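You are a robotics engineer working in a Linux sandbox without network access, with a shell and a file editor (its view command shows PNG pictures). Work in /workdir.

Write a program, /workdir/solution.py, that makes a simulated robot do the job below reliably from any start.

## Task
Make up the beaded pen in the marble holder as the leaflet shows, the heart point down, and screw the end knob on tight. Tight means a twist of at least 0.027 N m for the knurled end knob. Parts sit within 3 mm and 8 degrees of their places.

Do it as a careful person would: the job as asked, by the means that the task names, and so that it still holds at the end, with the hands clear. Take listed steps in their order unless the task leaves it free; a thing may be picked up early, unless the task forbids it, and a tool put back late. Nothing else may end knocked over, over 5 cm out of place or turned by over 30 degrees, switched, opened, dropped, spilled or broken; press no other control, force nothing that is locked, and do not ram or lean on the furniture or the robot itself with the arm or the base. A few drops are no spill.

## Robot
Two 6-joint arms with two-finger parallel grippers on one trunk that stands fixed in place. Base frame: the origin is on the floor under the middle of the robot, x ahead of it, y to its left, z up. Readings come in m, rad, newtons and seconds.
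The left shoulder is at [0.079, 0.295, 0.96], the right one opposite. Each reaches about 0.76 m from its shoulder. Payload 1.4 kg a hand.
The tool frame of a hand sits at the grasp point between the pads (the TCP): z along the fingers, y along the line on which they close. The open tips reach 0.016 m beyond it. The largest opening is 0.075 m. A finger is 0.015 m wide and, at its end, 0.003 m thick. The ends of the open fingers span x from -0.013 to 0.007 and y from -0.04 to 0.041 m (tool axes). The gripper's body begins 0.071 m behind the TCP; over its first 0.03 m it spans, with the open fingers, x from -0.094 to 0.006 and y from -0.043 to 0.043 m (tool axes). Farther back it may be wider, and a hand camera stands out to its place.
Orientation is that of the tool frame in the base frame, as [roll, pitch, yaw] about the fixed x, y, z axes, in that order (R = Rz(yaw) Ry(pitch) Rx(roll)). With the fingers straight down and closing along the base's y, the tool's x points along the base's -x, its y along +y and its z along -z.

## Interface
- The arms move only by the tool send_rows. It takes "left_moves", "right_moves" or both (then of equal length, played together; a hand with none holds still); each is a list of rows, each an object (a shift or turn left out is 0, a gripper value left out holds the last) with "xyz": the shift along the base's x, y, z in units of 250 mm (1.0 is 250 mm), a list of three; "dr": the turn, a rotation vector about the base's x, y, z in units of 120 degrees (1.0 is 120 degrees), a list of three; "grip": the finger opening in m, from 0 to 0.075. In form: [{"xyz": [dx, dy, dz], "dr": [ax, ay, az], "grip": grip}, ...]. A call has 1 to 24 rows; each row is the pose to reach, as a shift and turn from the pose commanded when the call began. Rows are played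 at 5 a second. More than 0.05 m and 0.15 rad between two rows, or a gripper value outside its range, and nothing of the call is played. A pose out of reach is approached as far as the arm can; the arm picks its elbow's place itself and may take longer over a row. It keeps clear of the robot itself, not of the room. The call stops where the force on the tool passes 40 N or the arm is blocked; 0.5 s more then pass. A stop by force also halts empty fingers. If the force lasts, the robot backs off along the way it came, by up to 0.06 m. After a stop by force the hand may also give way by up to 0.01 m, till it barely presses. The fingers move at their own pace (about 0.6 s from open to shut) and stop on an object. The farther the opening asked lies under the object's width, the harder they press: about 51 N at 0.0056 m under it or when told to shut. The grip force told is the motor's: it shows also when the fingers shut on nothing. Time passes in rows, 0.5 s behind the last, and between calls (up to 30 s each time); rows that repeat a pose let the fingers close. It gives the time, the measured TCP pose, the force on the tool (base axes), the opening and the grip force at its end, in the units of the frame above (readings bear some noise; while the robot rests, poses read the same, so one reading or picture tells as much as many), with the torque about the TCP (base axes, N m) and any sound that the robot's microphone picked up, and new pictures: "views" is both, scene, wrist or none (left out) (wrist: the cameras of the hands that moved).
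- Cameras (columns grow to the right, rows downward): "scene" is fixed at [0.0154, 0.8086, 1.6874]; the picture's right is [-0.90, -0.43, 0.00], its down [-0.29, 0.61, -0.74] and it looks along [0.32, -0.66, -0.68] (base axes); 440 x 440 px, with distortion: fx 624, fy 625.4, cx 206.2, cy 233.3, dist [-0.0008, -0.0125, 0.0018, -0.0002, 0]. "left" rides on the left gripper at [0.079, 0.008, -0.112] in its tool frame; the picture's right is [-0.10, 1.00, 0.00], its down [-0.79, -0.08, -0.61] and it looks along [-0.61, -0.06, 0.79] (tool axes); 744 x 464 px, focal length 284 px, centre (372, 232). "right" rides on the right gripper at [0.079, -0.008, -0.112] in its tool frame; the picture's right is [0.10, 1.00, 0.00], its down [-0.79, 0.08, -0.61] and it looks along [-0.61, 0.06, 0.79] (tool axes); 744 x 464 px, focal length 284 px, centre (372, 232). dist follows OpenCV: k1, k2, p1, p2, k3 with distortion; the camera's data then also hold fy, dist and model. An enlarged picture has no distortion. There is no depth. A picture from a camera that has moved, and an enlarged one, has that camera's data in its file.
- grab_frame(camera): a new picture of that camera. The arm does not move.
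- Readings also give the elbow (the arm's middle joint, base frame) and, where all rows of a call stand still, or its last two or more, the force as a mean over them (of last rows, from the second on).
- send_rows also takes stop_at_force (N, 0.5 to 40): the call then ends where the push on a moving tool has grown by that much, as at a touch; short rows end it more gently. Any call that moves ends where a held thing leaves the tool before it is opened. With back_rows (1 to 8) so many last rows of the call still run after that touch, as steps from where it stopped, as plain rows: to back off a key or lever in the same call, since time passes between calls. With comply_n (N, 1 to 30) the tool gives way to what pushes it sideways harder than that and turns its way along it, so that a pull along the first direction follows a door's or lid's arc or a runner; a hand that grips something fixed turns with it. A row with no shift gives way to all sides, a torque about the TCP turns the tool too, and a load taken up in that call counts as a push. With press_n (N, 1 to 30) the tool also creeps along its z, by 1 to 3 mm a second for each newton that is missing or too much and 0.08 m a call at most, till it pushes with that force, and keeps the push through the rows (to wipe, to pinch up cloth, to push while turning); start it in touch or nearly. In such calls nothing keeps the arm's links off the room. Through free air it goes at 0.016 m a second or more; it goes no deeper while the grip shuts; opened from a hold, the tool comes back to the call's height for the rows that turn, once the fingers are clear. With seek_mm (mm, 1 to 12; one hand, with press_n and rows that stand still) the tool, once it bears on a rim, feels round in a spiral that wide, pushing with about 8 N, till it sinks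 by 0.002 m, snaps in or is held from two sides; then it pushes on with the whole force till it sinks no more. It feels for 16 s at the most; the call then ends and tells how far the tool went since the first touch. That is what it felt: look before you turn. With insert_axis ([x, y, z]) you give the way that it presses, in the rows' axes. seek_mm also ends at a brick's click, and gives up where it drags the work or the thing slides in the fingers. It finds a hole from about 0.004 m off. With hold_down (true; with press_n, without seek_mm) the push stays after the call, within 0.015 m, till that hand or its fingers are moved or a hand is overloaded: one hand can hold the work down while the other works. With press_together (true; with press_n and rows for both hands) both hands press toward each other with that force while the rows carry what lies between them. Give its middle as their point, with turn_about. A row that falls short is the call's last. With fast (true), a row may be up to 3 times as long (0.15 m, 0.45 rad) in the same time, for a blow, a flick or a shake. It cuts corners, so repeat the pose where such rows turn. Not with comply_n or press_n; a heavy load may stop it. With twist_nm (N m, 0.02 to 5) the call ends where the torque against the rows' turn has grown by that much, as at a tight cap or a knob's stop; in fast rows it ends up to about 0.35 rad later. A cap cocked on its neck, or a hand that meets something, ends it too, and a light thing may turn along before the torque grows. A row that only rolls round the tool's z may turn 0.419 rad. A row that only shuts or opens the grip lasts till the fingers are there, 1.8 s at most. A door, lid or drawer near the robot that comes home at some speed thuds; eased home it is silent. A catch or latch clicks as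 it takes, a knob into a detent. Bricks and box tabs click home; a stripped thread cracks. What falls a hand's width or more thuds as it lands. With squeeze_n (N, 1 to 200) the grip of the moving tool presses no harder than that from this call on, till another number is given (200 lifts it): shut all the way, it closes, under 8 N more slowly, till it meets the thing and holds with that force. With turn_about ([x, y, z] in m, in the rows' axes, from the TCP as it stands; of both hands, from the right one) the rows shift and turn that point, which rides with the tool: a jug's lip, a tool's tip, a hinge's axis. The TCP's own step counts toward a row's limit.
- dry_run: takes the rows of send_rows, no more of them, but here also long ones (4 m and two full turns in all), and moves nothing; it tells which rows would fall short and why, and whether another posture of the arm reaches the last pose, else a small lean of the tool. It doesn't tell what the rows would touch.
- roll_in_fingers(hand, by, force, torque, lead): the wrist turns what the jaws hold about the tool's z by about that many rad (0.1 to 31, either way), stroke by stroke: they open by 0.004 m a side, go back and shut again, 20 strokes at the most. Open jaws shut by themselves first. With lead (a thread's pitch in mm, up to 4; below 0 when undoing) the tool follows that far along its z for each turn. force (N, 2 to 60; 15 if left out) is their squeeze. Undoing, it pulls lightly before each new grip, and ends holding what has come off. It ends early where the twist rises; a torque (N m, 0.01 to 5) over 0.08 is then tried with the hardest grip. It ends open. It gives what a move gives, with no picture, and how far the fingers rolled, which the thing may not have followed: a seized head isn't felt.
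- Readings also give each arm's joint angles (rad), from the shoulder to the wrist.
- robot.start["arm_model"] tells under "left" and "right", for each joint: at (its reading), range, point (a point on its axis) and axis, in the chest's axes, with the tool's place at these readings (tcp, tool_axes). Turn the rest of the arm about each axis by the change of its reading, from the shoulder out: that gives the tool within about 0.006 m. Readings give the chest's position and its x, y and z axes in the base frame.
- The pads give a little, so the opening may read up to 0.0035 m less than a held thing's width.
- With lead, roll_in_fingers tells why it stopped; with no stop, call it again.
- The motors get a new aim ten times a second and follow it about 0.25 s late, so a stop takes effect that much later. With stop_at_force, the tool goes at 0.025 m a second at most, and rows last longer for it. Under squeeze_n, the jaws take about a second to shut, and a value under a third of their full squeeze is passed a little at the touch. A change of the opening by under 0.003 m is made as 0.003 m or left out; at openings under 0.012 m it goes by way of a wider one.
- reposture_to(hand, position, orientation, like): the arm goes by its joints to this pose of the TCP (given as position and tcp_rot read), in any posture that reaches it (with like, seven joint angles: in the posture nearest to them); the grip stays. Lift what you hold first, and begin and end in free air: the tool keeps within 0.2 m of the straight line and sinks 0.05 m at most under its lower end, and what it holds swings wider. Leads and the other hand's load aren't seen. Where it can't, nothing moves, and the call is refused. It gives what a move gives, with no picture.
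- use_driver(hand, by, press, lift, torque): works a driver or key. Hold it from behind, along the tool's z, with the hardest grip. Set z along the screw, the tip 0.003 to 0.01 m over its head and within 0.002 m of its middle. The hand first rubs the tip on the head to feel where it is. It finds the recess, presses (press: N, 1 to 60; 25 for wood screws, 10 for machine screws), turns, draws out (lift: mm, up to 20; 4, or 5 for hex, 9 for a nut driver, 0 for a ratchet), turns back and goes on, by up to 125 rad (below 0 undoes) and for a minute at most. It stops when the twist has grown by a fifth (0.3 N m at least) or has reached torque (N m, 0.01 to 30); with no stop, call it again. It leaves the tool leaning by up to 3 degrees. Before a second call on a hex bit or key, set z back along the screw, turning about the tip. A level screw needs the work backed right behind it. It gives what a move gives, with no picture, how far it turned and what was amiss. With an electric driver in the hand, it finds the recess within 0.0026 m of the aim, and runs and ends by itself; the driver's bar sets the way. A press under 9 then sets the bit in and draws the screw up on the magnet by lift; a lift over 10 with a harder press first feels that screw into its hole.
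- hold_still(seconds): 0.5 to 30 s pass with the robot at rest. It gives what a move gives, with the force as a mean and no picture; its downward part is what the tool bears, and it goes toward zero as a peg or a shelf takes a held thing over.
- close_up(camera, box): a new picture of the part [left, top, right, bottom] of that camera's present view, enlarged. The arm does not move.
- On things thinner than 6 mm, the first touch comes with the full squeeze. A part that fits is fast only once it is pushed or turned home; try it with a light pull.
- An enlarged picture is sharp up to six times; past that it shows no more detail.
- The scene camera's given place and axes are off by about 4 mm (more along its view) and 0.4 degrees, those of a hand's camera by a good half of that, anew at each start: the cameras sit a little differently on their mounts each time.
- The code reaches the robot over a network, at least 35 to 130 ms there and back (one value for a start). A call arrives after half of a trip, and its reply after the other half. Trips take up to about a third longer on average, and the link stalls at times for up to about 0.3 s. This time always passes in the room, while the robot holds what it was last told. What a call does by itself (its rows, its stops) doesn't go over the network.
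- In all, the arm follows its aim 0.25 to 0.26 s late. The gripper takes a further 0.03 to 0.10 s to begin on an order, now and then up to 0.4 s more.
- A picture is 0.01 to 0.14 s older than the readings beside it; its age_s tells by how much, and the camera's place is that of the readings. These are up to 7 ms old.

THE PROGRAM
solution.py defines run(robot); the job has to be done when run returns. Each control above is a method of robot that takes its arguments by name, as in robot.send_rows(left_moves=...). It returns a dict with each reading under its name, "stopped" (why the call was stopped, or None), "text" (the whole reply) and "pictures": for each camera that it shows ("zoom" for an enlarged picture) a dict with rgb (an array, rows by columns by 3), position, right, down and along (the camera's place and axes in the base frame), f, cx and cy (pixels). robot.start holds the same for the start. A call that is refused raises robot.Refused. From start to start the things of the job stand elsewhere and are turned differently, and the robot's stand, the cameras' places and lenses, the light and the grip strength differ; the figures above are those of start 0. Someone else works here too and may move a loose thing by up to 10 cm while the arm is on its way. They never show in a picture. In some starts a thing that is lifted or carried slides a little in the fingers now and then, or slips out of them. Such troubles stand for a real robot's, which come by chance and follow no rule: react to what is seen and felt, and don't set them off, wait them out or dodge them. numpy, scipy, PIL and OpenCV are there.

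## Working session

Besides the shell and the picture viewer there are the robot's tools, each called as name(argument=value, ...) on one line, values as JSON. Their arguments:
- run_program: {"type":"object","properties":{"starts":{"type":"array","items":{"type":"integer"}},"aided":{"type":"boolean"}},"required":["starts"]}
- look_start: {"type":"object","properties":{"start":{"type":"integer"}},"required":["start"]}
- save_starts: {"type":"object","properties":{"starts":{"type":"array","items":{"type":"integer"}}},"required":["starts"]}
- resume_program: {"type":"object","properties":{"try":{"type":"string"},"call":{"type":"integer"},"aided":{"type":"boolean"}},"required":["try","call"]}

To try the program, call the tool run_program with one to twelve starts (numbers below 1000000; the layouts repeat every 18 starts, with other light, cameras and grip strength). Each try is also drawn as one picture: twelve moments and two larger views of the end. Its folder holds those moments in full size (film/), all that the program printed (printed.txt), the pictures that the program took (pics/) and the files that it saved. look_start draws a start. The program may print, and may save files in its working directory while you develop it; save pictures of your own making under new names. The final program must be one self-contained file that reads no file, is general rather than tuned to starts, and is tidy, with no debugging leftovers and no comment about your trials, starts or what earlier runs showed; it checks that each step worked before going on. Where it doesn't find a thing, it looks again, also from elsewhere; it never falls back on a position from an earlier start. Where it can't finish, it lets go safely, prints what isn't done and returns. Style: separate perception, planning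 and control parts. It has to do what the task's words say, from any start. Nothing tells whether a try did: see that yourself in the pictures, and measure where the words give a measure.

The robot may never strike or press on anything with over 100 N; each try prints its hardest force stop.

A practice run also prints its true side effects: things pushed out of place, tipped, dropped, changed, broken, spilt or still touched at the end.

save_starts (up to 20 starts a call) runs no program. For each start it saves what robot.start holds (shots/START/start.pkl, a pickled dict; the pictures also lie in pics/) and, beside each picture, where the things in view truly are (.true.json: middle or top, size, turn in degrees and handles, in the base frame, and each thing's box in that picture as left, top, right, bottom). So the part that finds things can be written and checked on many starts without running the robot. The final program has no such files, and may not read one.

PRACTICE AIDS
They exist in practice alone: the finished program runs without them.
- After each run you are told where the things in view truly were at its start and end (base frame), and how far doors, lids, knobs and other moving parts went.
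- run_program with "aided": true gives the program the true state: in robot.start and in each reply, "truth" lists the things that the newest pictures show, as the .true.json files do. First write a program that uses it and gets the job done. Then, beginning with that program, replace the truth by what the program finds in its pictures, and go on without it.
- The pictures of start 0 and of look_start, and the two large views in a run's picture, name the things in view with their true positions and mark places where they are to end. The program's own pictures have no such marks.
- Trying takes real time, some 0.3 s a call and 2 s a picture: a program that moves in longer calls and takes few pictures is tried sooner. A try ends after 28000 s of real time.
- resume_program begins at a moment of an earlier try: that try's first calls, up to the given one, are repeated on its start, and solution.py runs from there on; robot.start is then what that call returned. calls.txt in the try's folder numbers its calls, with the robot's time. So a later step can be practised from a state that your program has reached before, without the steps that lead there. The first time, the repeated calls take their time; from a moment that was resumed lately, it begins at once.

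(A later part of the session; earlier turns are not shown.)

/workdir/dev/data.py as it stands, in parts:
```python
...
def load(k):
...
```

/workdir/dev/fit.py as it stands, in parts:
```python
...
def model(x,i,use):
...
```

```bash
cd /workdir; ls; cat build.sh; wc -l src/* dev/*.py; cat src/00_head.py src/10_geometry.py
```

```text
a.png
b.png
build.sh
cache
dev
pics
runs
scenes0.png
scenes1.png
shots
solution.py
src
start0
tab.py
#!/bin/bash
cd /workdir
python3 - "$@" <<'P'
import glob,sys
parts=[open(f).read().strip('\n') for f in sorted(glob.glob('src/*.py'))]
open('dev/lib.py','w').write('\n\n\n'.join(parts)+'\n')
P
    9 src/00_head.py
  129 src/10_geometry.py
  175 src/20_calib.py
   22 dev/data.py
   40 dev/fit.py
   38 dev/kin.py
   30 dev/lag.py
  317 dev/lib.py
   29 dev/rb.py
   91 dev/sfm.py
   24 dev/t1.py
   17 dev/t2.py
   23 dev/t3.py
    5 dev/t4.py
   30 dev/t5.py
   17 dev/t6.py
   18 dev/t7.py
   49 dev/t8.py
 1063 total
"""Make up the beaded pen in the marble holder."""

import itertools
from dataclasses import dataclass, field

import cv2
import numpy as np
from scipy import ndimage
from scipy.spatial.transform import Rotation
# =============================================================================
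# Geometry
# =============================================================================

UP = np.array([0.0, 0.0, 1.0])
MOVING_JOINTS = [0, 1, 3, 4, 5, 6]      # the readings list a seventh joint that is fixed


def unit(v):
    v = np.asarray(v, float)
    return v / np.maximum(np.linalg.norm(v, axis=-1, keepdims=True), 1e-12)


def norm(v):
    return np.linalg.norm(v, axis=-1)


def rot(vector):
    """Rotation matrix (or matrices) of a rotation vector."""
    return Rotation.from_rotvec(vector).as_matrix()


def rotvec(matrix):
    return Rotation.from_matrix(matrix).as_rotvec()


def wrap(angle, period=2 * np.pi):
    return (angle + period / 2) % period - period / 2


def heading(v):
    return np.arctan2(v[..., 1], v[..., 0])


def level(angle):
    """Horizontal unit vector with that heading."""
    return np.stack([np.cos(angle), np.sin(angle), np.zeros_like(angle)], axis=-1)


def angle_between(a, b):
    return np.arccos(np.clip(np.sum(unit(a) * unit(b), axis=-1), -1, 1))


def turn_onto(a, b):
    """The smallest rotation that takes direction a to direction b."""
    axis = np.cross(a, b)
    if norm(axis) < 1e-9:
        axis = frame_around(a)[:, 0]
    return rot(unit(axis) * angle_between(a, b))


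def frame_around(axis):
    """A right-handed frame whose third column is the axis."""
    z = unit(axis)
    x = unit(np.cross([0.0, 1.0, 0.0] if abs(z[1]) < 0.9 else [1.0, 0.0, 0.0], z))
    return np.column_stack([x, np.cross(z, x), z])


def tool_rotation(yaw, tilt, side=0.0):
    """Fingers down with the camera behind, then tipped forward by tilt and headed along yaw.

    side leans the hand about its forward direction, so that the jaws no longer close level.
    """
    return rot(yaw * UP) @ rot([side, 0, 0]) @ rot([0, -tilt, 0]) @ np.diag([-1.0, 1.0, -1.0])


def nearest_point(origins, directions):
    """The point that lies closest to all the given rays."""
    across = np.eye(3) - directions[:, :, None] * directions[:, None, :]
    return np.linalg.solve(across.sum(0) + 1e-12 * np.eye(3), np.einsum("nij,nj->i", across, origins))


class Chain:
    """Kinematics of one arm; every method takes a batch of joint vectors."""

    def __init__(self, start, side):
        model = start["arm_model"][side]
        origin, axes = np.array(start["chest position"]), np.array(start["chest axes"])
        self.rest = np.array(model["at"])[MOVING_JOINTS]
        self.limits = np.array(model["range"])[MOVING_JOINTS]
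        self.points = np.array(model["point"])[MOVING_JOINTS] @ axes + origin
        self.axes = unit(np.array(model["axis"])[MOVING_JOINTS] @ axes)
        self.tcp = np.array(model["tcp"]) @ axes + origin
        self.tool = rot(rotvec((np.array(model["tool_axes"]) @ axes).T))
        self.cross = np.cross(np.eye(3), self.axes[:, None, :])

    def forward(self, q):
        """TCP, tool rotation, joint points and joint axes."""
        turn = (np.asarray(q) - self.rest)[..., None, None]
        turns = np.eye(3) + np.sin(turn) * self.cross + (1 - np.cos(turn)) * (self.cross @ self.cross)
        R = np.broadcast_to(np.eye(3), turn.shape[:-3] + (3, 3))
        shift = np.zeros(turn.shape[:-3] + (3,))
        points, axes = [], []
        for j in range(6):
            points.append(R @ self.points[j] + shift)
            axes.append(R @ self.axes[j])
            R = R @ turns[..., j, :, :]
            shift = points[-1] - R @ self.points[j]
        return R @ self.tcp + shift, R @ self.tool, np.stack(points, -2), np.stack(axes, -2)

    def pose(self, q):
        return self.forward(q)[:2]

    def jacobian(self, q):
        """TCP, tool rotation, and how the joints shift and turn the tool."""
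        p, R, points, axes = self.forward(q)
        columns = np.concatenate([np.cross(axes, p[..., None, :] - points), axes], -1)
        return p, R, np.swapaxes(columns, -1, -2)

    def inverse(self, p, R, seed=None):
        """Joints for tool poses with the elbow up, and whether each pose is reached."""
        p = np.asarray(p, float)
        if seed is None:
            seed = np.zeros(p.shape[:-1] + (6,)) + [0.0, 0.5, 1.5, 0.7, np.pi / 2, 0.0]
            swing = heading(p - self.points[0]) - heading(self.points[3] - self.points[0])
            seed[..., 0] = self.rest[0] + swing * self.axes[0, 2]
        q = np.array(np.broadcast_to(seed, p.shape[:-1] + (6,)))
        for _ in range(30):
            at, turned, jacobian = self.jacobian(q)
            error = np.concatenate([p - at, 0.3 * rotvec(R @ np.swapaxes(turned, -1, -2))], -1)
            if np.abs(error).max() < 1e-6:
                break
            jacobian[..., 3:, :] *= 0.3
            transposed = np.swapaxes(jacobian, -1, -2)
            damping = (1e-8 + 0.02 * np.sum(error ** 2, -1))[..., None, None] * np.eye(6)
            step = np.linalg.solve(transposed @ jacobian + damping, transposed @ error[..., None])[..., 0]
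            step /= np.maximum(1.0, np.abs(step).max(-1, keepdims=True) / 0.5)
            q = np.clip(q + step, self.limits[:, 0] - 0.2, self.limits[:, 1] + 0.2)
        return q, norm(error) < 1e-4
```

```bash
cd /workdir; cat src/20_calib.py; cat dev/t8.py; cat dev/data.py; cat dev/rb.py; cat solution.py
```

```text
# =============================================================================
# Perception: cameras and self-calibration
# =============================================================================


class ArmModel:
    """Where an arm and its camera truly are, given the joint readings."""

    def __init__(self, start, side):
        self.side = side
        self.chain = Chain(start, side)
        picture = start["pictures"][side]
        axes = rot(rotvec(np.array([picture["right"], picture["down"], picture["along"]]).T))
        self.mount_place = self.chain.tool.T @ (picture["position"] - self.chain.tcp)
        self.mount_axes = self.chain.tool.T @ axes
        self.lens = (picture["f"], np.array([picture["cx"], picture["cy"]]))
        self.picture_size = np.array(picture["rgb"].shape[1::-1])
        self.offsets = np.zeros(6)
        self.shift = np.zeros(3)

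    def forward(self, joints):
        p, R, points, axes = self.chain.forward(joints + self.offsets)
        return p + self.shift, R, points + self.shift, axes

    def pose(self, joints):
        return self.forward(joints)[:2]

    def joints_for(self, p, R, seed=None):
        """Readings at which the tool truly has this pose, and whether they can be reached."""
        q, reached = self.chain.inverse(p - self.shift, R, None if seed is None else seed + self.offsets)
        q = q - self.offsets
        limits = self.chain.limits
        return q, reached & np.all((q > limits[:, 0] + 0.03) & (q < limits[:, 1] - 0.03), -1)

    def camera(self, p, R):
        return p + R @ self.mount_place, R @ self.mount_axes


class View:
    """A picture of a hand camera. Pixel centres lie at half-integer coordinates."""

    def __init__(self, model, joints, opening, picture=None):
        self.model, self.joints, self.opening = model, np.array(joints), opening
        if picture is None:
            self.rgb, (self.f, self.centre), self.size = None, model.lens, model.picture_size
        else:
            self.rgb, self.f = picture["rgb"], picture["f"]
            self.centre = np.array([picture["cx"], picture["cy"]])
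            self.size = np.array(self.rgb.shape[1::-1])
        self.update()

    def update(self):
        self.tcp, self.tool = self.model.pose(self.joints)
        self.place, self.axes = self.model.camera(self.tcp, self.tool)

    def depth(self, points):
        return (np.asarray(points) - self.place) @ self.axes[:, 2]

    def project(self, points):
        local = (np.asarray(points) - self.place) @ self.axes
        return local[..., :2] / np.maximum(local[..., 2:], 1e-3) * self.f + self.centre

    def ray(self, pixels):
        flat = (np.asarray(pixels) - self.centre) / self.f
        return unit(np.concatenate([flat, np.ones_like(flat[..., :1])], -1) @ self.axes.T)

    def at_height(self, pixels, z):
        rays = self.ray(pixels)
        return self.place + rays * (z - self.place[2]) / np.minimum(rays[..., 2:], -1e-3)

    def inside(self, pixels, margin=0):
        return np.all((pixels >= margin) & (pixels < self.size - margin), -1)

    def sample(self, image, pixels):
        """Interpolated values of an image at an array (rows by columns) of pixel coordinates."""
        grid = (np.asarray(pixels) - 0.5).astype(np.float32)
        return cv2.remap(image, grid, None, cv2.INTER_LINEAR, borderMode=cv2.BORDER_REPLICATE)


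def match_features(views):
    """Pixel pairs that show the same point, as (first view, second view, pixels, pixels)."""
    sift = cv2.SIFT_create(nfeatures=1200, contrastThreshold=0.02)
    found = []
    for view in views:
        points, descriptors = sift.detectAndCompute(cv2.cvtColor(view.rgb, cv2.COLOR_RGB2GRAY), None)
        found.append((np.array([k.pt for k in points]) + 0.25, descriptors))
    matches = []
    for i, j in itertools.combinations(range(len(views)), 2):
        if min(len(found[i][0]), len(found[j][0])) < 12:
            continue
        ours, theirs = found[i][1], found[j][1]
        distances = np.sum(ours ** 2, 1)[:, None] + np.sum(theirs ** 2, 1) - 2 * ours @ theirs.T
        best_two = np.partition(distances, 1, axis=1)[:, :2]
        first, second = found[i][0], found[j][0][distances.argmin(1)]
        moved = norm(first - second) > 6                # the gripper stands still in its own camera
        keep = moved & (best_two[:, 0] < 0.5 * best_two[:, 1])
        if keep.sum() < 15:
            continue
        first, second = first[keep], second[keep]
        _, inliers = cv2.findFundamentalMat(first, second, cv2.FM_RANSAC, 1.5, 0.99, 300)
        if inliers is not None and inliers.sum() >= 14:
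            keep = inliers.ravel() > 0
            matches.append((i, j, first[keep], second[keep]))
    return matches


def view_twists(view):
    """World twists (shift, turn) of a camera for a change of each joint, of its mount and of the arm's place."""
    _, R, points, axes = view.model.forward(view.joints)
    joints = np.hstack([np.cross(points, axes), axes])
    shifts = np.hstack([R.T, np.zeros((3, 3))])
    turns = np.hstack([np.cross(view.place, R.T), R.T])
    return np.vstack([joints, shifts, turns, np.eye(3, 6)]).T


def ray_miss(place_a, rays_a, place_b, rays_b):
    """The angle by which paired rays of two cameras fail to meet."""
    base = place_b - place_a
    across_a, across_b = np.cross(base, rays_a), np.cross(base, rays_b)
    return np.sum(across_a * rays_b, -1) / np.sqrt(np.sum(across_a ** 2 + across_b ** 2, -1) + 1e-6)


def calibrate(models, views, matches):
    """Fit each arm's joint offsets, place and camera mount so that matched rays meet.

    Each view also gets a small joint error of its own. Returns the median miss in pixels.
    """
    arm_spread = np.r_[0.003, 0.02, 0.02, [0.07] * 3, [0.002] * 3, [0.004] * 3, 0.02, 0.005, 0.005]
    spread = np.r_[np.tile(arm_spread, len(models)), np.full(6 * len(views), 0.0013)]
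    per_arm = len(arm_spread)
    own = per_arm * len(models)
    columns = [np.r_[per_arm * models.index(v.model) + np.arange(per_arm), own + 6 * i + np.arange(6)]
               for i, v in enumerate(views)]
    mounts = [(m.mount_place, m.mount_axes) for m in models]
    readings = [v.joints for v in views]
    nudge = 1e-6
    shifts, turns = nudge * np.eye(7, 3, -1), rot(nudge * np.eye(7, 3, -4))
    x = np.zeros(len(spread))
    for scale in (30, 20, 12, 8, 5, 3, 2, 1.5, 1, 0.7, 0.5, 0.5, 0.4, 0.4, 0.4, 0.4):
        twists = [np.hstack([t, t[:, :6]]) for t in map(view_twists, views)]
        normal, gradient, misses = np.diag(spread ** -2.0), x / spread ** 2, []
        for i, j, first, second in matches:
            a, b = views[i], views[j]
            nudged = a.f * ray_miss((turns @ a.place + shifts)[:, None], a.ray(first) @ turns.transpose(0, 2, 1),
                                    b.place, b.ray(second))
            miss, slope = nudged[0], (nudged[1:] - nudged[0]) / nudge
            weight = 1 / (1 + (miss / scale) ** 2) / max(scale, 1.0) ** 2
            relative = np.zeros((6, len(x)))
            relative[:, columns[i]] += twists[i]
            relative[:, columns[j]] -= twists[j]
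            normal += relative.T @ ((slope * weight) @ slope.T) @ relative
            gradient += relative.T @ (slope @ (miss * weight))
            misses.append(np.abs(miss))
        x -= np.linalg.solve(normal, gradient)
        for k, (model, (place, axes)) in enumerate(zip(models, mounts)):
            model.offsets, shift, turn, model.shift = np.split(x[per_arm * k:per_arm * (k + 1)].copy(), [6, 9, 12])
            model.mount_place, model.mount_axes = place + shift, rot(turn) @ axes
        for i, view in enumerate(views):
            view.joints = readings[i] + x[own + 6 * i:own + 6 * i + 6]
            view.update()
    return float(np.median(np.concatenate(misses)))


def triangulate_features(views, matches):
    """The places of those matched features whose rays meet at a useful angle."""
    cloud = [np.zeros((0, 3))]
    for i, j, first, second in matches:
        a, b = views[i], views[j]
        d1, d2, base = a.ray(first), b.ray(second), b.place - a.place
        across = np.cross(d1, d2)
        sine = np.maximum(norm(across), 1e-6)
        along = np.sum(np.cross(base, d2) * across, 1) / sine ** 2
        good = (sine > 0.15) & (np.abs(across @ base) / sine < 0.001) & (along > 0.1)
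        cloud.append(a.place + d1[good] * along[good, None])
    return np.vstack(cloud)
from t5 import *
def grav(m,q):
    p,R,P,A=m.chain.forward(q)
    ms=[(1.2,1,(P[1]+P[2])/2),(1.0,2,(P[2]+P[3])/2),(0.45,3,P[3]),(0.4,4,P[4]),(0.7,5,P[5]+R[:,2]*0.04)]
    t=np.zeros(6)
    for mm,j,c in ms:
        for i in range(j+1): t[i]+=A[i]@np.cross(c-P[i],[0,0,-9.8*mm])
    return t
def cal2(models,views,matches,D,sp):
    arm_spread = np.r_[0.003, 0.02, 0.02, [0.07] * 3, [0.002] * 3, [0.004] * 3, 0.02, 0.005, 0.005]
    n=len(sp);pa=15;own=30+n
    spread = np.r_[np.tile(arm_spread,2),sp,np.full(6 * len(views), 0.0009)]
    columns = [np.r_[pa * models.index(v.model) + np.arange(pa), own + 6 * i + np.arange(6),30+np.arange(n)] for i, v in enumerate(views)]
    mounts = [(m.mount_place, m.mount_axes) for m in models];readings = [v.joints for v in views]
    nudge = 1e-6;shifts, turns = nudge * np.eye(7, 3, -1), rot(nudge * np.eye(7, 3, -4));x = np.zeros(len(spread))
    for scale in (30, 20, 12, 8, 5, 3, 2, 1.5, 1, 0.7, 0.5, 0.5, 0.4, 0.4, 0.4, 0.4):
        twists = [np.hstack([t, t[:, :6],t[:,:6]@d]) for t,d in zip(map(view_twists, views),D)]
        normal, gradient, misses = np.diag(spread ** -2.0), x / spread ** 2, []
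        for i, j, first, second in matches:
            a, b = views[i], views[j]
            nudged = a.f * ray_miss((turns @ a.place + shifts)[:, None], a.ray(first) @ turns.transpose(0, 2, 1),b.place, b.ray(second))
            miss, slope = nudged[0], (nudged[1:] - nudged[0]) / nudge
            weight = 1 / (1 + (miss / scale) ** 2) / max(scale, 0.5) ** 2
            relative = np.zeros((6, len(x)));relative[:, columns[i]] += twists[i];relative[:, columns[j]] -= twists[j]
            normal += relative.T @ ((slope * weight) @ slope.T) @ relative;gradient += relative.T @ (slope @ (miss * weight));misses.append(np.abs(miss))
        x -= np.linalg.solve(normal, gradient)
        for k, (model, (place, axes)) in enumerate(zip(models, mounts)):
            model.offsets, shift, turn, model.shift = np.split(x[pa * k:pa * (k + 1)].copy(), [6, 9, 12])
            model.mount_place, model.mount_axes = place + shift, rot(turn) @ axes
        for i, view in enumerate(views):
            view.joints = readings[i] + x[own + 6 * i:own + 6 * i + 6]+D[i]@x[30:own];view.update()
    return x[30:own],x[own:].reshape(-1,6),np.sqrt(np.diag(np.linalg.inv(normal)))[30:own]
X=[];O=[]
for k in range(18):
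    M,V,W,T=load(k);A=V+W;m=matches(k,A);D=[]
    for h in M:
        prev=M[h].chain.rest if h=='left' else M[h].joints_for(np.array([.24,-.4,1.]),tool_rotation(0,0))[0]
        for v in A:
            if v.model.side!=h: continue
            g=grav(v.model,v.joints)
            v.D=np.hstack([np.diag(np.sign(v.joints-prev)),np.diag(g)]);prev=v.joints
    x,o,sd=cal2(list(M.values()),A,m,[v.D for v in A],np.r_[[0.005]*6,[0.01]*6]);X.append(x*1000);O.append(o*1000)
    print(k,(x*1000).round(1),(o*1000).std(0).round(1),end=' ')
    for t in T:
        if t['name'] in('green bead','purple bead'):
            c=np.array(t['centre']);o=[(v,blob(v,t['name'],c)) for v in V];o=[a for a in o if a[1] is not None]
            if len(o)>2:print(((nearest_point(np.array([v.place for v,_ in o]),np.array([v.ray(u) for v,u in o]))-c)*1000).round(0),end='')
    print()
print(np.mean(X,0),np.std(X,0),sd*1000);print(np.mean(O,0).round(1))
import pickle,glob,sys,os,time
sys.path.insert(0,'/workdir/dev')
from lib import *
np.set_printoptions(precision=2,suppress=True,linewidth=170)
def load(k):
    run=glob.glob(f'/workdir/runs/00[67]_start{k+18}')[0]
    L=pickle.load(open(run+'/log.pkl','rb'));st=L[0];st['pictures']=st['pics']
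    truth={}
    for d in L:
        for t in d.get('truth',[]): truth.setdefault((t['name'],tuple(np.round(np.array(t['centre'])/0.004))) ,t)
    T=[]
    for t in truth.values():
        if not any(u['name']==t['name'] and norm(np.array(u['centre'])-t['centre'])<0.01 for u in T): T.append(t)
    M={h:ArmModel(st,h) for h in('left','right')}
    V={tag:[View(M[d['hand']],np.array(d[d['hand']+'_joint angles'])[MOVING_JOINTS],0.075,d['pics'][d['hand']]) for d in L if d['tag']==tag] for tag in('pose','val')}
    return M,V['pose'],V['val'],T
def cal(k):
    f=f'/workdir/cache/cal{k}.pkl'
    if os.path.exists(f): return pickle.load(open(f,'rb'))
    M,V,W,T=load(k);m=match_features(V);calibrate(list(M.values()),V,m)
    for v in W: v.update()
    out=(M,V,W,T,triangulate_features(V,m));os.makedirs('/workdir/cache',exist_ok=True);pickle.dump(out,open(f,'wb'));return out
import numpy as np,pickle
from kin import *
class Rb:
    def __init__(s,robot):
        s.r=robot; s.last=robot.start; s.log=[]
        s.K={h:Kin(robot.start,h) for h in ('left','right')} if 'arm_model' in robot.start else {h:Kin(pickle.load(open('/workdir/shots/0/start.pkl','rb')),h) for h in ('left','right')}
    def pose(s,h): return np.array(s.last[h+'_position']),eul(s.last[h+'_tcp_rot'])
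    def q(s,h): return np.array(s.last[h+'_joint angles'])[J]
    def rec(s,tag,r,**k):
        d={a:b for a,b in r.items() if a!='pictures'}
        d['tag']=tag; d.update(k)
        d['pics']=r.get('pictures')
        s.log.append(d)
    def rows(s,h,rows,tag='',**k):
        r=s.r.send_rows(**{h+'_moves':rows},**k); s.last=r; s.rec(tag,r,rows=rows,hand=h); return r
    def rel(s,h,d,w=(0,0,0),hold=1,grip=None,n=None,**k):
        d=np.array(d,float);w=np.array(w,float)
        n=n or int(max(1,np.ceil(np.linalg.norm(d)/0.03),np.ceil(np.linalg.norm(w)/0.12)))
        rows=[{'xyz':list(d*i/n/0.25),'dr':list(w*i/n/np.radians(120))} for i in range(1,n+1)]
        rows+=[dict(rows[-1]) for _ in range(hold)]
        if grip is not None:
            for r in rows: r['grip']=grip
        return s.rows(h,rows,**k)
    def go(s,h,p,R,**k):
        p0,R0=s.pose(h)
        return s.rel(h,np.array(p)-p0,lg(R@R0.T),**k)
    def zoom(s,cam,box,tag=''):
        r=s.r.close_up(camera=cam,box=[int(b) for b in box]); s.rec(tag,r,cam=cam,box=box); return r['pictures']['zoom']
    def save(s): pickle.dump(s.log,open('log.pkl','wb'))
import sys,os
sys.path.insert(0,'/workdir/dev')
from rb import *
np.set_printoptions(precision=4,suppress=True,linewidth=150)
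POSES=[(0.28,0.36,1.02,10,5,0),(0.39,0.34,0.95,-45,25,0),(0.36,0.24,1.04,35,15,-15),(0.27,0.18,0.94,-10,25,20),(0.39,0.12,0.93,30,20,0),
(0.36,0.06,1.03,-60,0,-10),(0.30,0.0,0.96,0,5,0),(0.38,-0.05,0.98,-30,30,15)]
def run(robot):
    b=Rb(robot)
    b.rec('start',robot.start)
    b.go('right',[0.24,-0.40,1.0],toolR(0,0))
    for h,sg in(('left',1),('right',-1)):
        for x,y,z,yaw,tilt,side in POSES:
            R=toolR(np.radians(yaw*sg),np.radians(tilt))@rv([np.radians(side*sg),0,0])
            b.go(h,[x,y*sg,z],R,hold=2,views='wrist',tag='pose')
        for x,y,z,yaw,tilt in [(0.46,0.02,0.88,-35,35),(0.45,0.15,0.87,-10,20)]:
            b.go(h,[x,y*sg,z],toolR(np.radians(yaw*sg),np.radians(tilt)),hold=2,views='wrist',tag='val')
        b.go(h,[0.24,0.40*sg,1.0],toolR(0,0),views='scene' if h=='right' else 'none',tag='park')
    b.save()
```

View /workdir/start0/pics/000_scene.png

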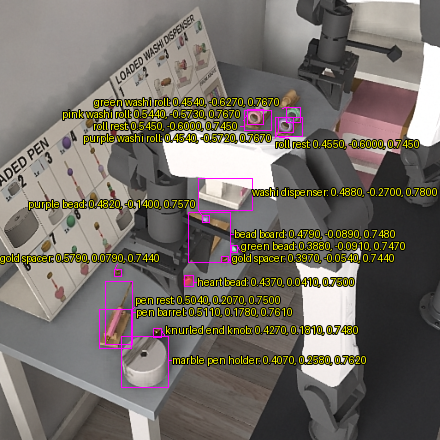

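```bash
cd /workdir; ls runs shots/0 shots/0/pics; python3 - <<'P'
import sys
sys.path.insert(0,'dev')
from data import *
M,V,W,T=load(0)
for t in T: print(t)
print(M['left'].chain.limits, M['left'].chain.rest)
for k in range(18):
    M,V,W,T=load(k)
    d={}
    for t in T: d.setdefault(t['name'],[]).append(t)
    print(k,' | '.join(n[:9]+' '+' '.join('%.0f,%.0f,%.0f'%tuple(1000*np.array(t['centre'])) for t in d[n]) for n in sorted(d) if any(s in n for s in('holder','barrel','bead','spacer','knob','disp')) and 'board' not in n))
P
```

```text
runs:
002_start1
003_start1
004_start1
005_start1
006_start18
006_start19
006_start20
006_start21
006_start22
006_start23
006_start24
006_start25
006_start26
007_start27
007_start28
007_start29
007_start30
007_start31
007_start32
007_start33
007_start34
007_start35

shots/0:
pics
start.pkl

shots/0/pics:
000_left.json
000_left.png
000_left.true.json
000_right.json
000_right.png
000_right.true.json
000_scene.json
000_scene.png
000_scene.true.json
{'name': 'marble pen holder', 'centre': [0.407, 0.258, 0.762], 'size': [0.08, 0.08, 0.044], 'yaw': -4.0, 'tilt': 0, 'foot_top_z': [0.74, 0.784]}
{'name': 'pen barrel', 'centre': [0.511, 0.178, 0.761], 'size': [0.01, 0.012, 0.158], 'yaw': 104.0, 'tilt': 90, 'foot_top_z': [0.756, 0.766]}
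{'name': 'purple bead', 'centre': [0.482, -0.141, 0.757], 'size': [0.016, 0.016, 0.014], 'yaw': 15.0, 'tilt': 0, 'foot_top_z': [0.75, 0.764]}
{'name': 'gold spacer', 'centre': [0.397, -0.055, 0.744], 'size': [0.014, 0.014, 0.008], 'yaw': -7.0, 'tilt': 0, 'foot_top_z': [0.74, 0.748]}
{'name': 'heart bead', 'centre': [0.437, 0.041, 0.75], 'size': [0.026, 0.011, 0.02], 'yaw': -147.0, 'tilt': 0, 'foot_top_z': [0.74, 0.76]}
{'name': 'gold spacer', 'centre': [0.579, 0.079, 0.744], 'size': [0.014, 0.014, 0.008], 'yaw': -62.0, 'tilt': 0, 'foot_top_z': [0.74, 0.748]}
{'name': 'green bead', 'centre': [0.388, -0.091, 0.747], 'size': [0.016, 0.016, 0.014], 'yaw': -125.0, 'tilt': 0, 'foot_top_z': [0.74, 0.754]}
{'name': 'knurled end knob', 'centre': [0.427, 0.181, 0.748], 'size': [0.014, 0.014, 0.016], 'yaw': -3.0, 'tilt': 0, 'foot_top_z': [0.74, 0.756]}
{'name': 'bead board', 'centre': [0.479, -0.09, 0.748], 'size': [0.136, 0.1, 0.017], 'yaw': -89.0, 'tilt': 0, 'foot_top_z': [0.74, 0.757]}
{'name': 'washi dispenser', 'centre': [0.487, -0.27, 0.78], 'size': [0.11, 0.105, 0.08], 'yaw': -90.0, 'tilt': 0, 'foot_top_z': [0.74, 0.82]}
{'name': 'leaflet', 'centre': [0.698, 0.035, 0.883], 'size': [0.42, 0.145, 0.287], 'yaw': -90.0, 'tilt': 0, 'foot_top_z': [0.74, 1.027]}
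{'name': 'pen rest', 'centre': [0.504, 0.206, 0.75], 'size': [0.08, 0.036, 0.02], 'yaw': -76.0, 'tilt': 0, 'foot_top_z': [0.74, 0.76]}
{'name': 'purple washi roll', 'centre': [0.454, -0.573, 0.767], 'size': [0.038, 0.038, 0.015], 'yaw': 0.0, 'tilt': 90, 'foot_top_z': [0.747, 0.787]}
{'name': 'roll rest', 'centre': [0.455, -0.6, 0.745], 'size': [0.095, 0.044, 0.011], 'yaw': -90.0, 'tilt': 0, 'foot_top_z': [0.74, 0.751]}
{'name': 'pink washi roll', 'centre': [0.544, -0.573, 0.767], 'size': [0.038, 0.038, 0.015], 'yaw': 0.0, 'tilt': 90, 'foot_top_z': [0.747, 0.787]}
{'name': 'roll rest', 'centre': [0.545, -0.6, 0.745], 'size': [0.095, 0.044, 0.011], 'yaw': -90.0, 'tilt': 0, 'foot_top_z': [0.74, 0.751]}
{'name': 'green washi roll', 'centre': [0.454, -0.628, 0.767], 'size': [0.038, 0.038, 0.015], 'yaw': 0.0, 'tilt': 90, 'foot_top_z': [0.747, 0.787]}
{'name': 'leaflet', 'centre': [0.703, -0.4, 0.883], 'size': [0.42, 0.145, 0.287], 'yaw': -90.0, 'tilt': 0, 'foot_top_z': [0.74, 1.027]}
[[-2.58  3.02]
 [-1.54  2.06]
 [ 0.03  3.05]
 [-1.54  1.54]
 [ 0.03  3.11]
 [-2.06  2.06]] [-0.71  0.07  1.79  1.27  1.58 -0.71]
0 gold spac 397,-55,744 579,79,744 | green bea 388,-91,747 | heart bea 437,41,750 | knurled e 427,181,748 | marble pe 407,258,762 | pen barre 511,178,761 | purple be 482,-141,757 | washi dis 487,-270,780
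1 gold spac 376,-8,744 581,-122,744 | green bea 415,162,747 | heart bea 391,266,750 | knurled e 596,56,748 | marble pe 517,97,762 | pen barre 489,246,761 | purple be 566,-82,747 | washi dis 487,-220,780
2 gold spac 650,193,744 529,-5,744 | green bea 521,45,747 | heart bea 437,60,750 | knurled e 488,111,748 | marble pe 602,73,762 | pen barre 571,233,761 | purple be 443,-110,747 | washi dis 537,-270,780
3 gold spac 469,174,744 398,9,744 | green bea 365,39,747 | heart bea 574,23,750 | knurled e 497,216,748 | marble pe 486,95,762 | pen barre 421,284,761 | purple be 570,-102,747 | washi dis 487,-220,780
4 gold spac 457,-122,754 566,-204,744 | green bea 504,4,747 | heart bea 386,-187,750 | knurled e 551,3,748 | marble pe 410,158,762 | pen barre 560,120,761 | purple be 461,-18,747 | washi dis 487,-320,780
5 gold spac 438,60,744 458,245,744 | green bea 636,32,747 | heart bea 610,270,750 | knurled e 459,135,748 | marble pe 560,133,762 | pen barre 542,291,761 | purple be 454,2,747 | washi dis 537,-170,780
6 gold spac 453,-16,754 544,-21,744 | green bea 386,84,747 | heart bea 419,327,750 | knurled e 414,38,748 | marble pe 503,98,762 | pen barre 503,236,761 | purple be 439,-73,757 | washi dis 488,-220,780
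7 gold spac 424,44,744 480,62,744 | green bea 568,-180,747 | heart bea 366,-129,750 | knurled e 515,-156,747 | marble pe 546,-25,762 | pen barre 537,163,761 | purple be 425,-29,747 | washi dis 487,-320,780
8 gold spac 405,-10,744 507,82,754 | green bea 407,65,747 | heart bea 398,244,750 | knurled e 402,137,748 | marble pe 521,175,762 | pen barre 519,352,761 | purple be 397,-60,747 | washi dis 487,-120,780
9 gold spac 378,31,744 389,190,744 | green bea 446,-4,747 | heart bea 492,-85,750 | knurled e 657,-9,748 | marble pe 509,66,762 | pen barre 339,140,761 | purple be 573,68,747 | washi dis 712,-164,780
10 gold spac 338,-189,744 518,125,744 | green bea 429,98,747 | heart bea 529,-20,750 | knurled e 517,-214,748 | marble pe 320,159,762 | pen barre 430,230,761 | purple be 551,-88,747 | washi dis 438,-270,780
11 gold spac 439,144,744 510,-185,754 | green bea 402,122,747 | heart bea 413,35,750 | knurled e 401,-142,748 | marble pe 543,-18,762 | pen barre 509,140,761 | purple be 460,-103,757 | washi dis 487,-320,780
12 gold spac 579,54,744 452,-57,744 | green bea 494,38,747 | heart bea 541,29,750 | knurled e 535,104,748 | marble pe 447,194,762 | pen barre 565,227,761 | purple be 631,75,747 | washi dis 538,-270,780
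13 gold spac 421,180,744 478,1,744 | green bea 370,-64,747 | heart bea 467,-49,750 | knurled e 350,31,748 | marble pe 512,149,762 | pen barre 374,141,761 | purple be 483,47,747 | washi dis 437,-320,780
14 gold spac 445,318,744 539,173,744 | green bea 499,206,747 | heart bea 538,218,750 | knurled e 383,-74,748 | marble pe 418,195,762 | pen barre 512,340,761 | purple be 556,-22,747 | washi dis 487,-120,780
15 gold spac 542,94,744 414,20,744 | green bea 389,-239,747 | heart bea 505,89,750 | knurled e 372,-136,748 | marble pe 567,210,762 | pen barre 444,171,761 | purple be 512,40,747 | washi dis 487,-270,780
16 gold spac 404,147,744 563,163,744 | green bea 401,-95,747 | heart bea 571,-91,750 | knurled e 593,28,748 | marble pe 544,94,762 | pen barre 441,283,761 | purple be 468,49,747 | washi dis 487,-220,780
17 gold spac 383,-9,744 474,43,744 | green bea 369,36,747 | heart bea 296,100,750 | knurled e 312,-40,748 | marble pe 303,189,762 | pen barre 394,198,761 | purple be 471,81,747 | washi dis 387,-270,780
```

```bash
cd /workdir; ls pics runs/002_start1/pics runs/003_start1/pics runs/004_start1/pics runs/005_start1/pics | head -80; python3 - <<'P'
import sys
sys.path.insert(0,'dev')
from data import *
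M,V,W,T=load(0)
ims=[v.rgb for v in V+W if v.model.side=='left']
im=np.vstack([np.hstack([np.rot90(a,2) for a in ims[i:i+2]]) for i in (0,4,8)])
cv2.imwrite('a.png',im[...,::-1])
P
```

```text
pics:

runs/002_start1/pics:
000_left.json
000_left.png
000_right.json
000_right.png
000_scene.json
000_scene.png

runs/003_start1/pics:
000_left.json
000_left.png
000_right.json
000_right.png
000_scene.json
000_scene.png
001_zoom.json
001_zoom.png
002_zoom.json
002_zoom.png
003_zoom.json
003_zoom.png
004_zoom.json
004_zoom.png
005_zoom.json
005_zoom.png
006_zoom.json
006_zoom.png

runs/004_start1/pics:
000_left.json
000_left.png
000_right.json
000_right.png
000_scene.json
000_scene.png
001_left.json
001_left.png
001_scene.json
001_scene.png

runs/005_start1/pics:
000_left.json
000_left.png
000_right.json
000_right.png
000_scene.json
000_scene.png
002_left.json
002_left.png
003_left.json
003_left.png
005_left.json
005_left.png
006_left.json
006_left.png
007_left.json
007_left.png
009_left.json
009_left.png
010_left.json
010_left.png
012_left.json
012_left.png
013_left.json
013_left.png
015_left.json
015_left.png
016_left.json
016_left.png
018_left.json
018_left.png
019_left.json
019_left.png
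020_left.json
020_left.png
022_left.json
022_left.png
023_left.json
```

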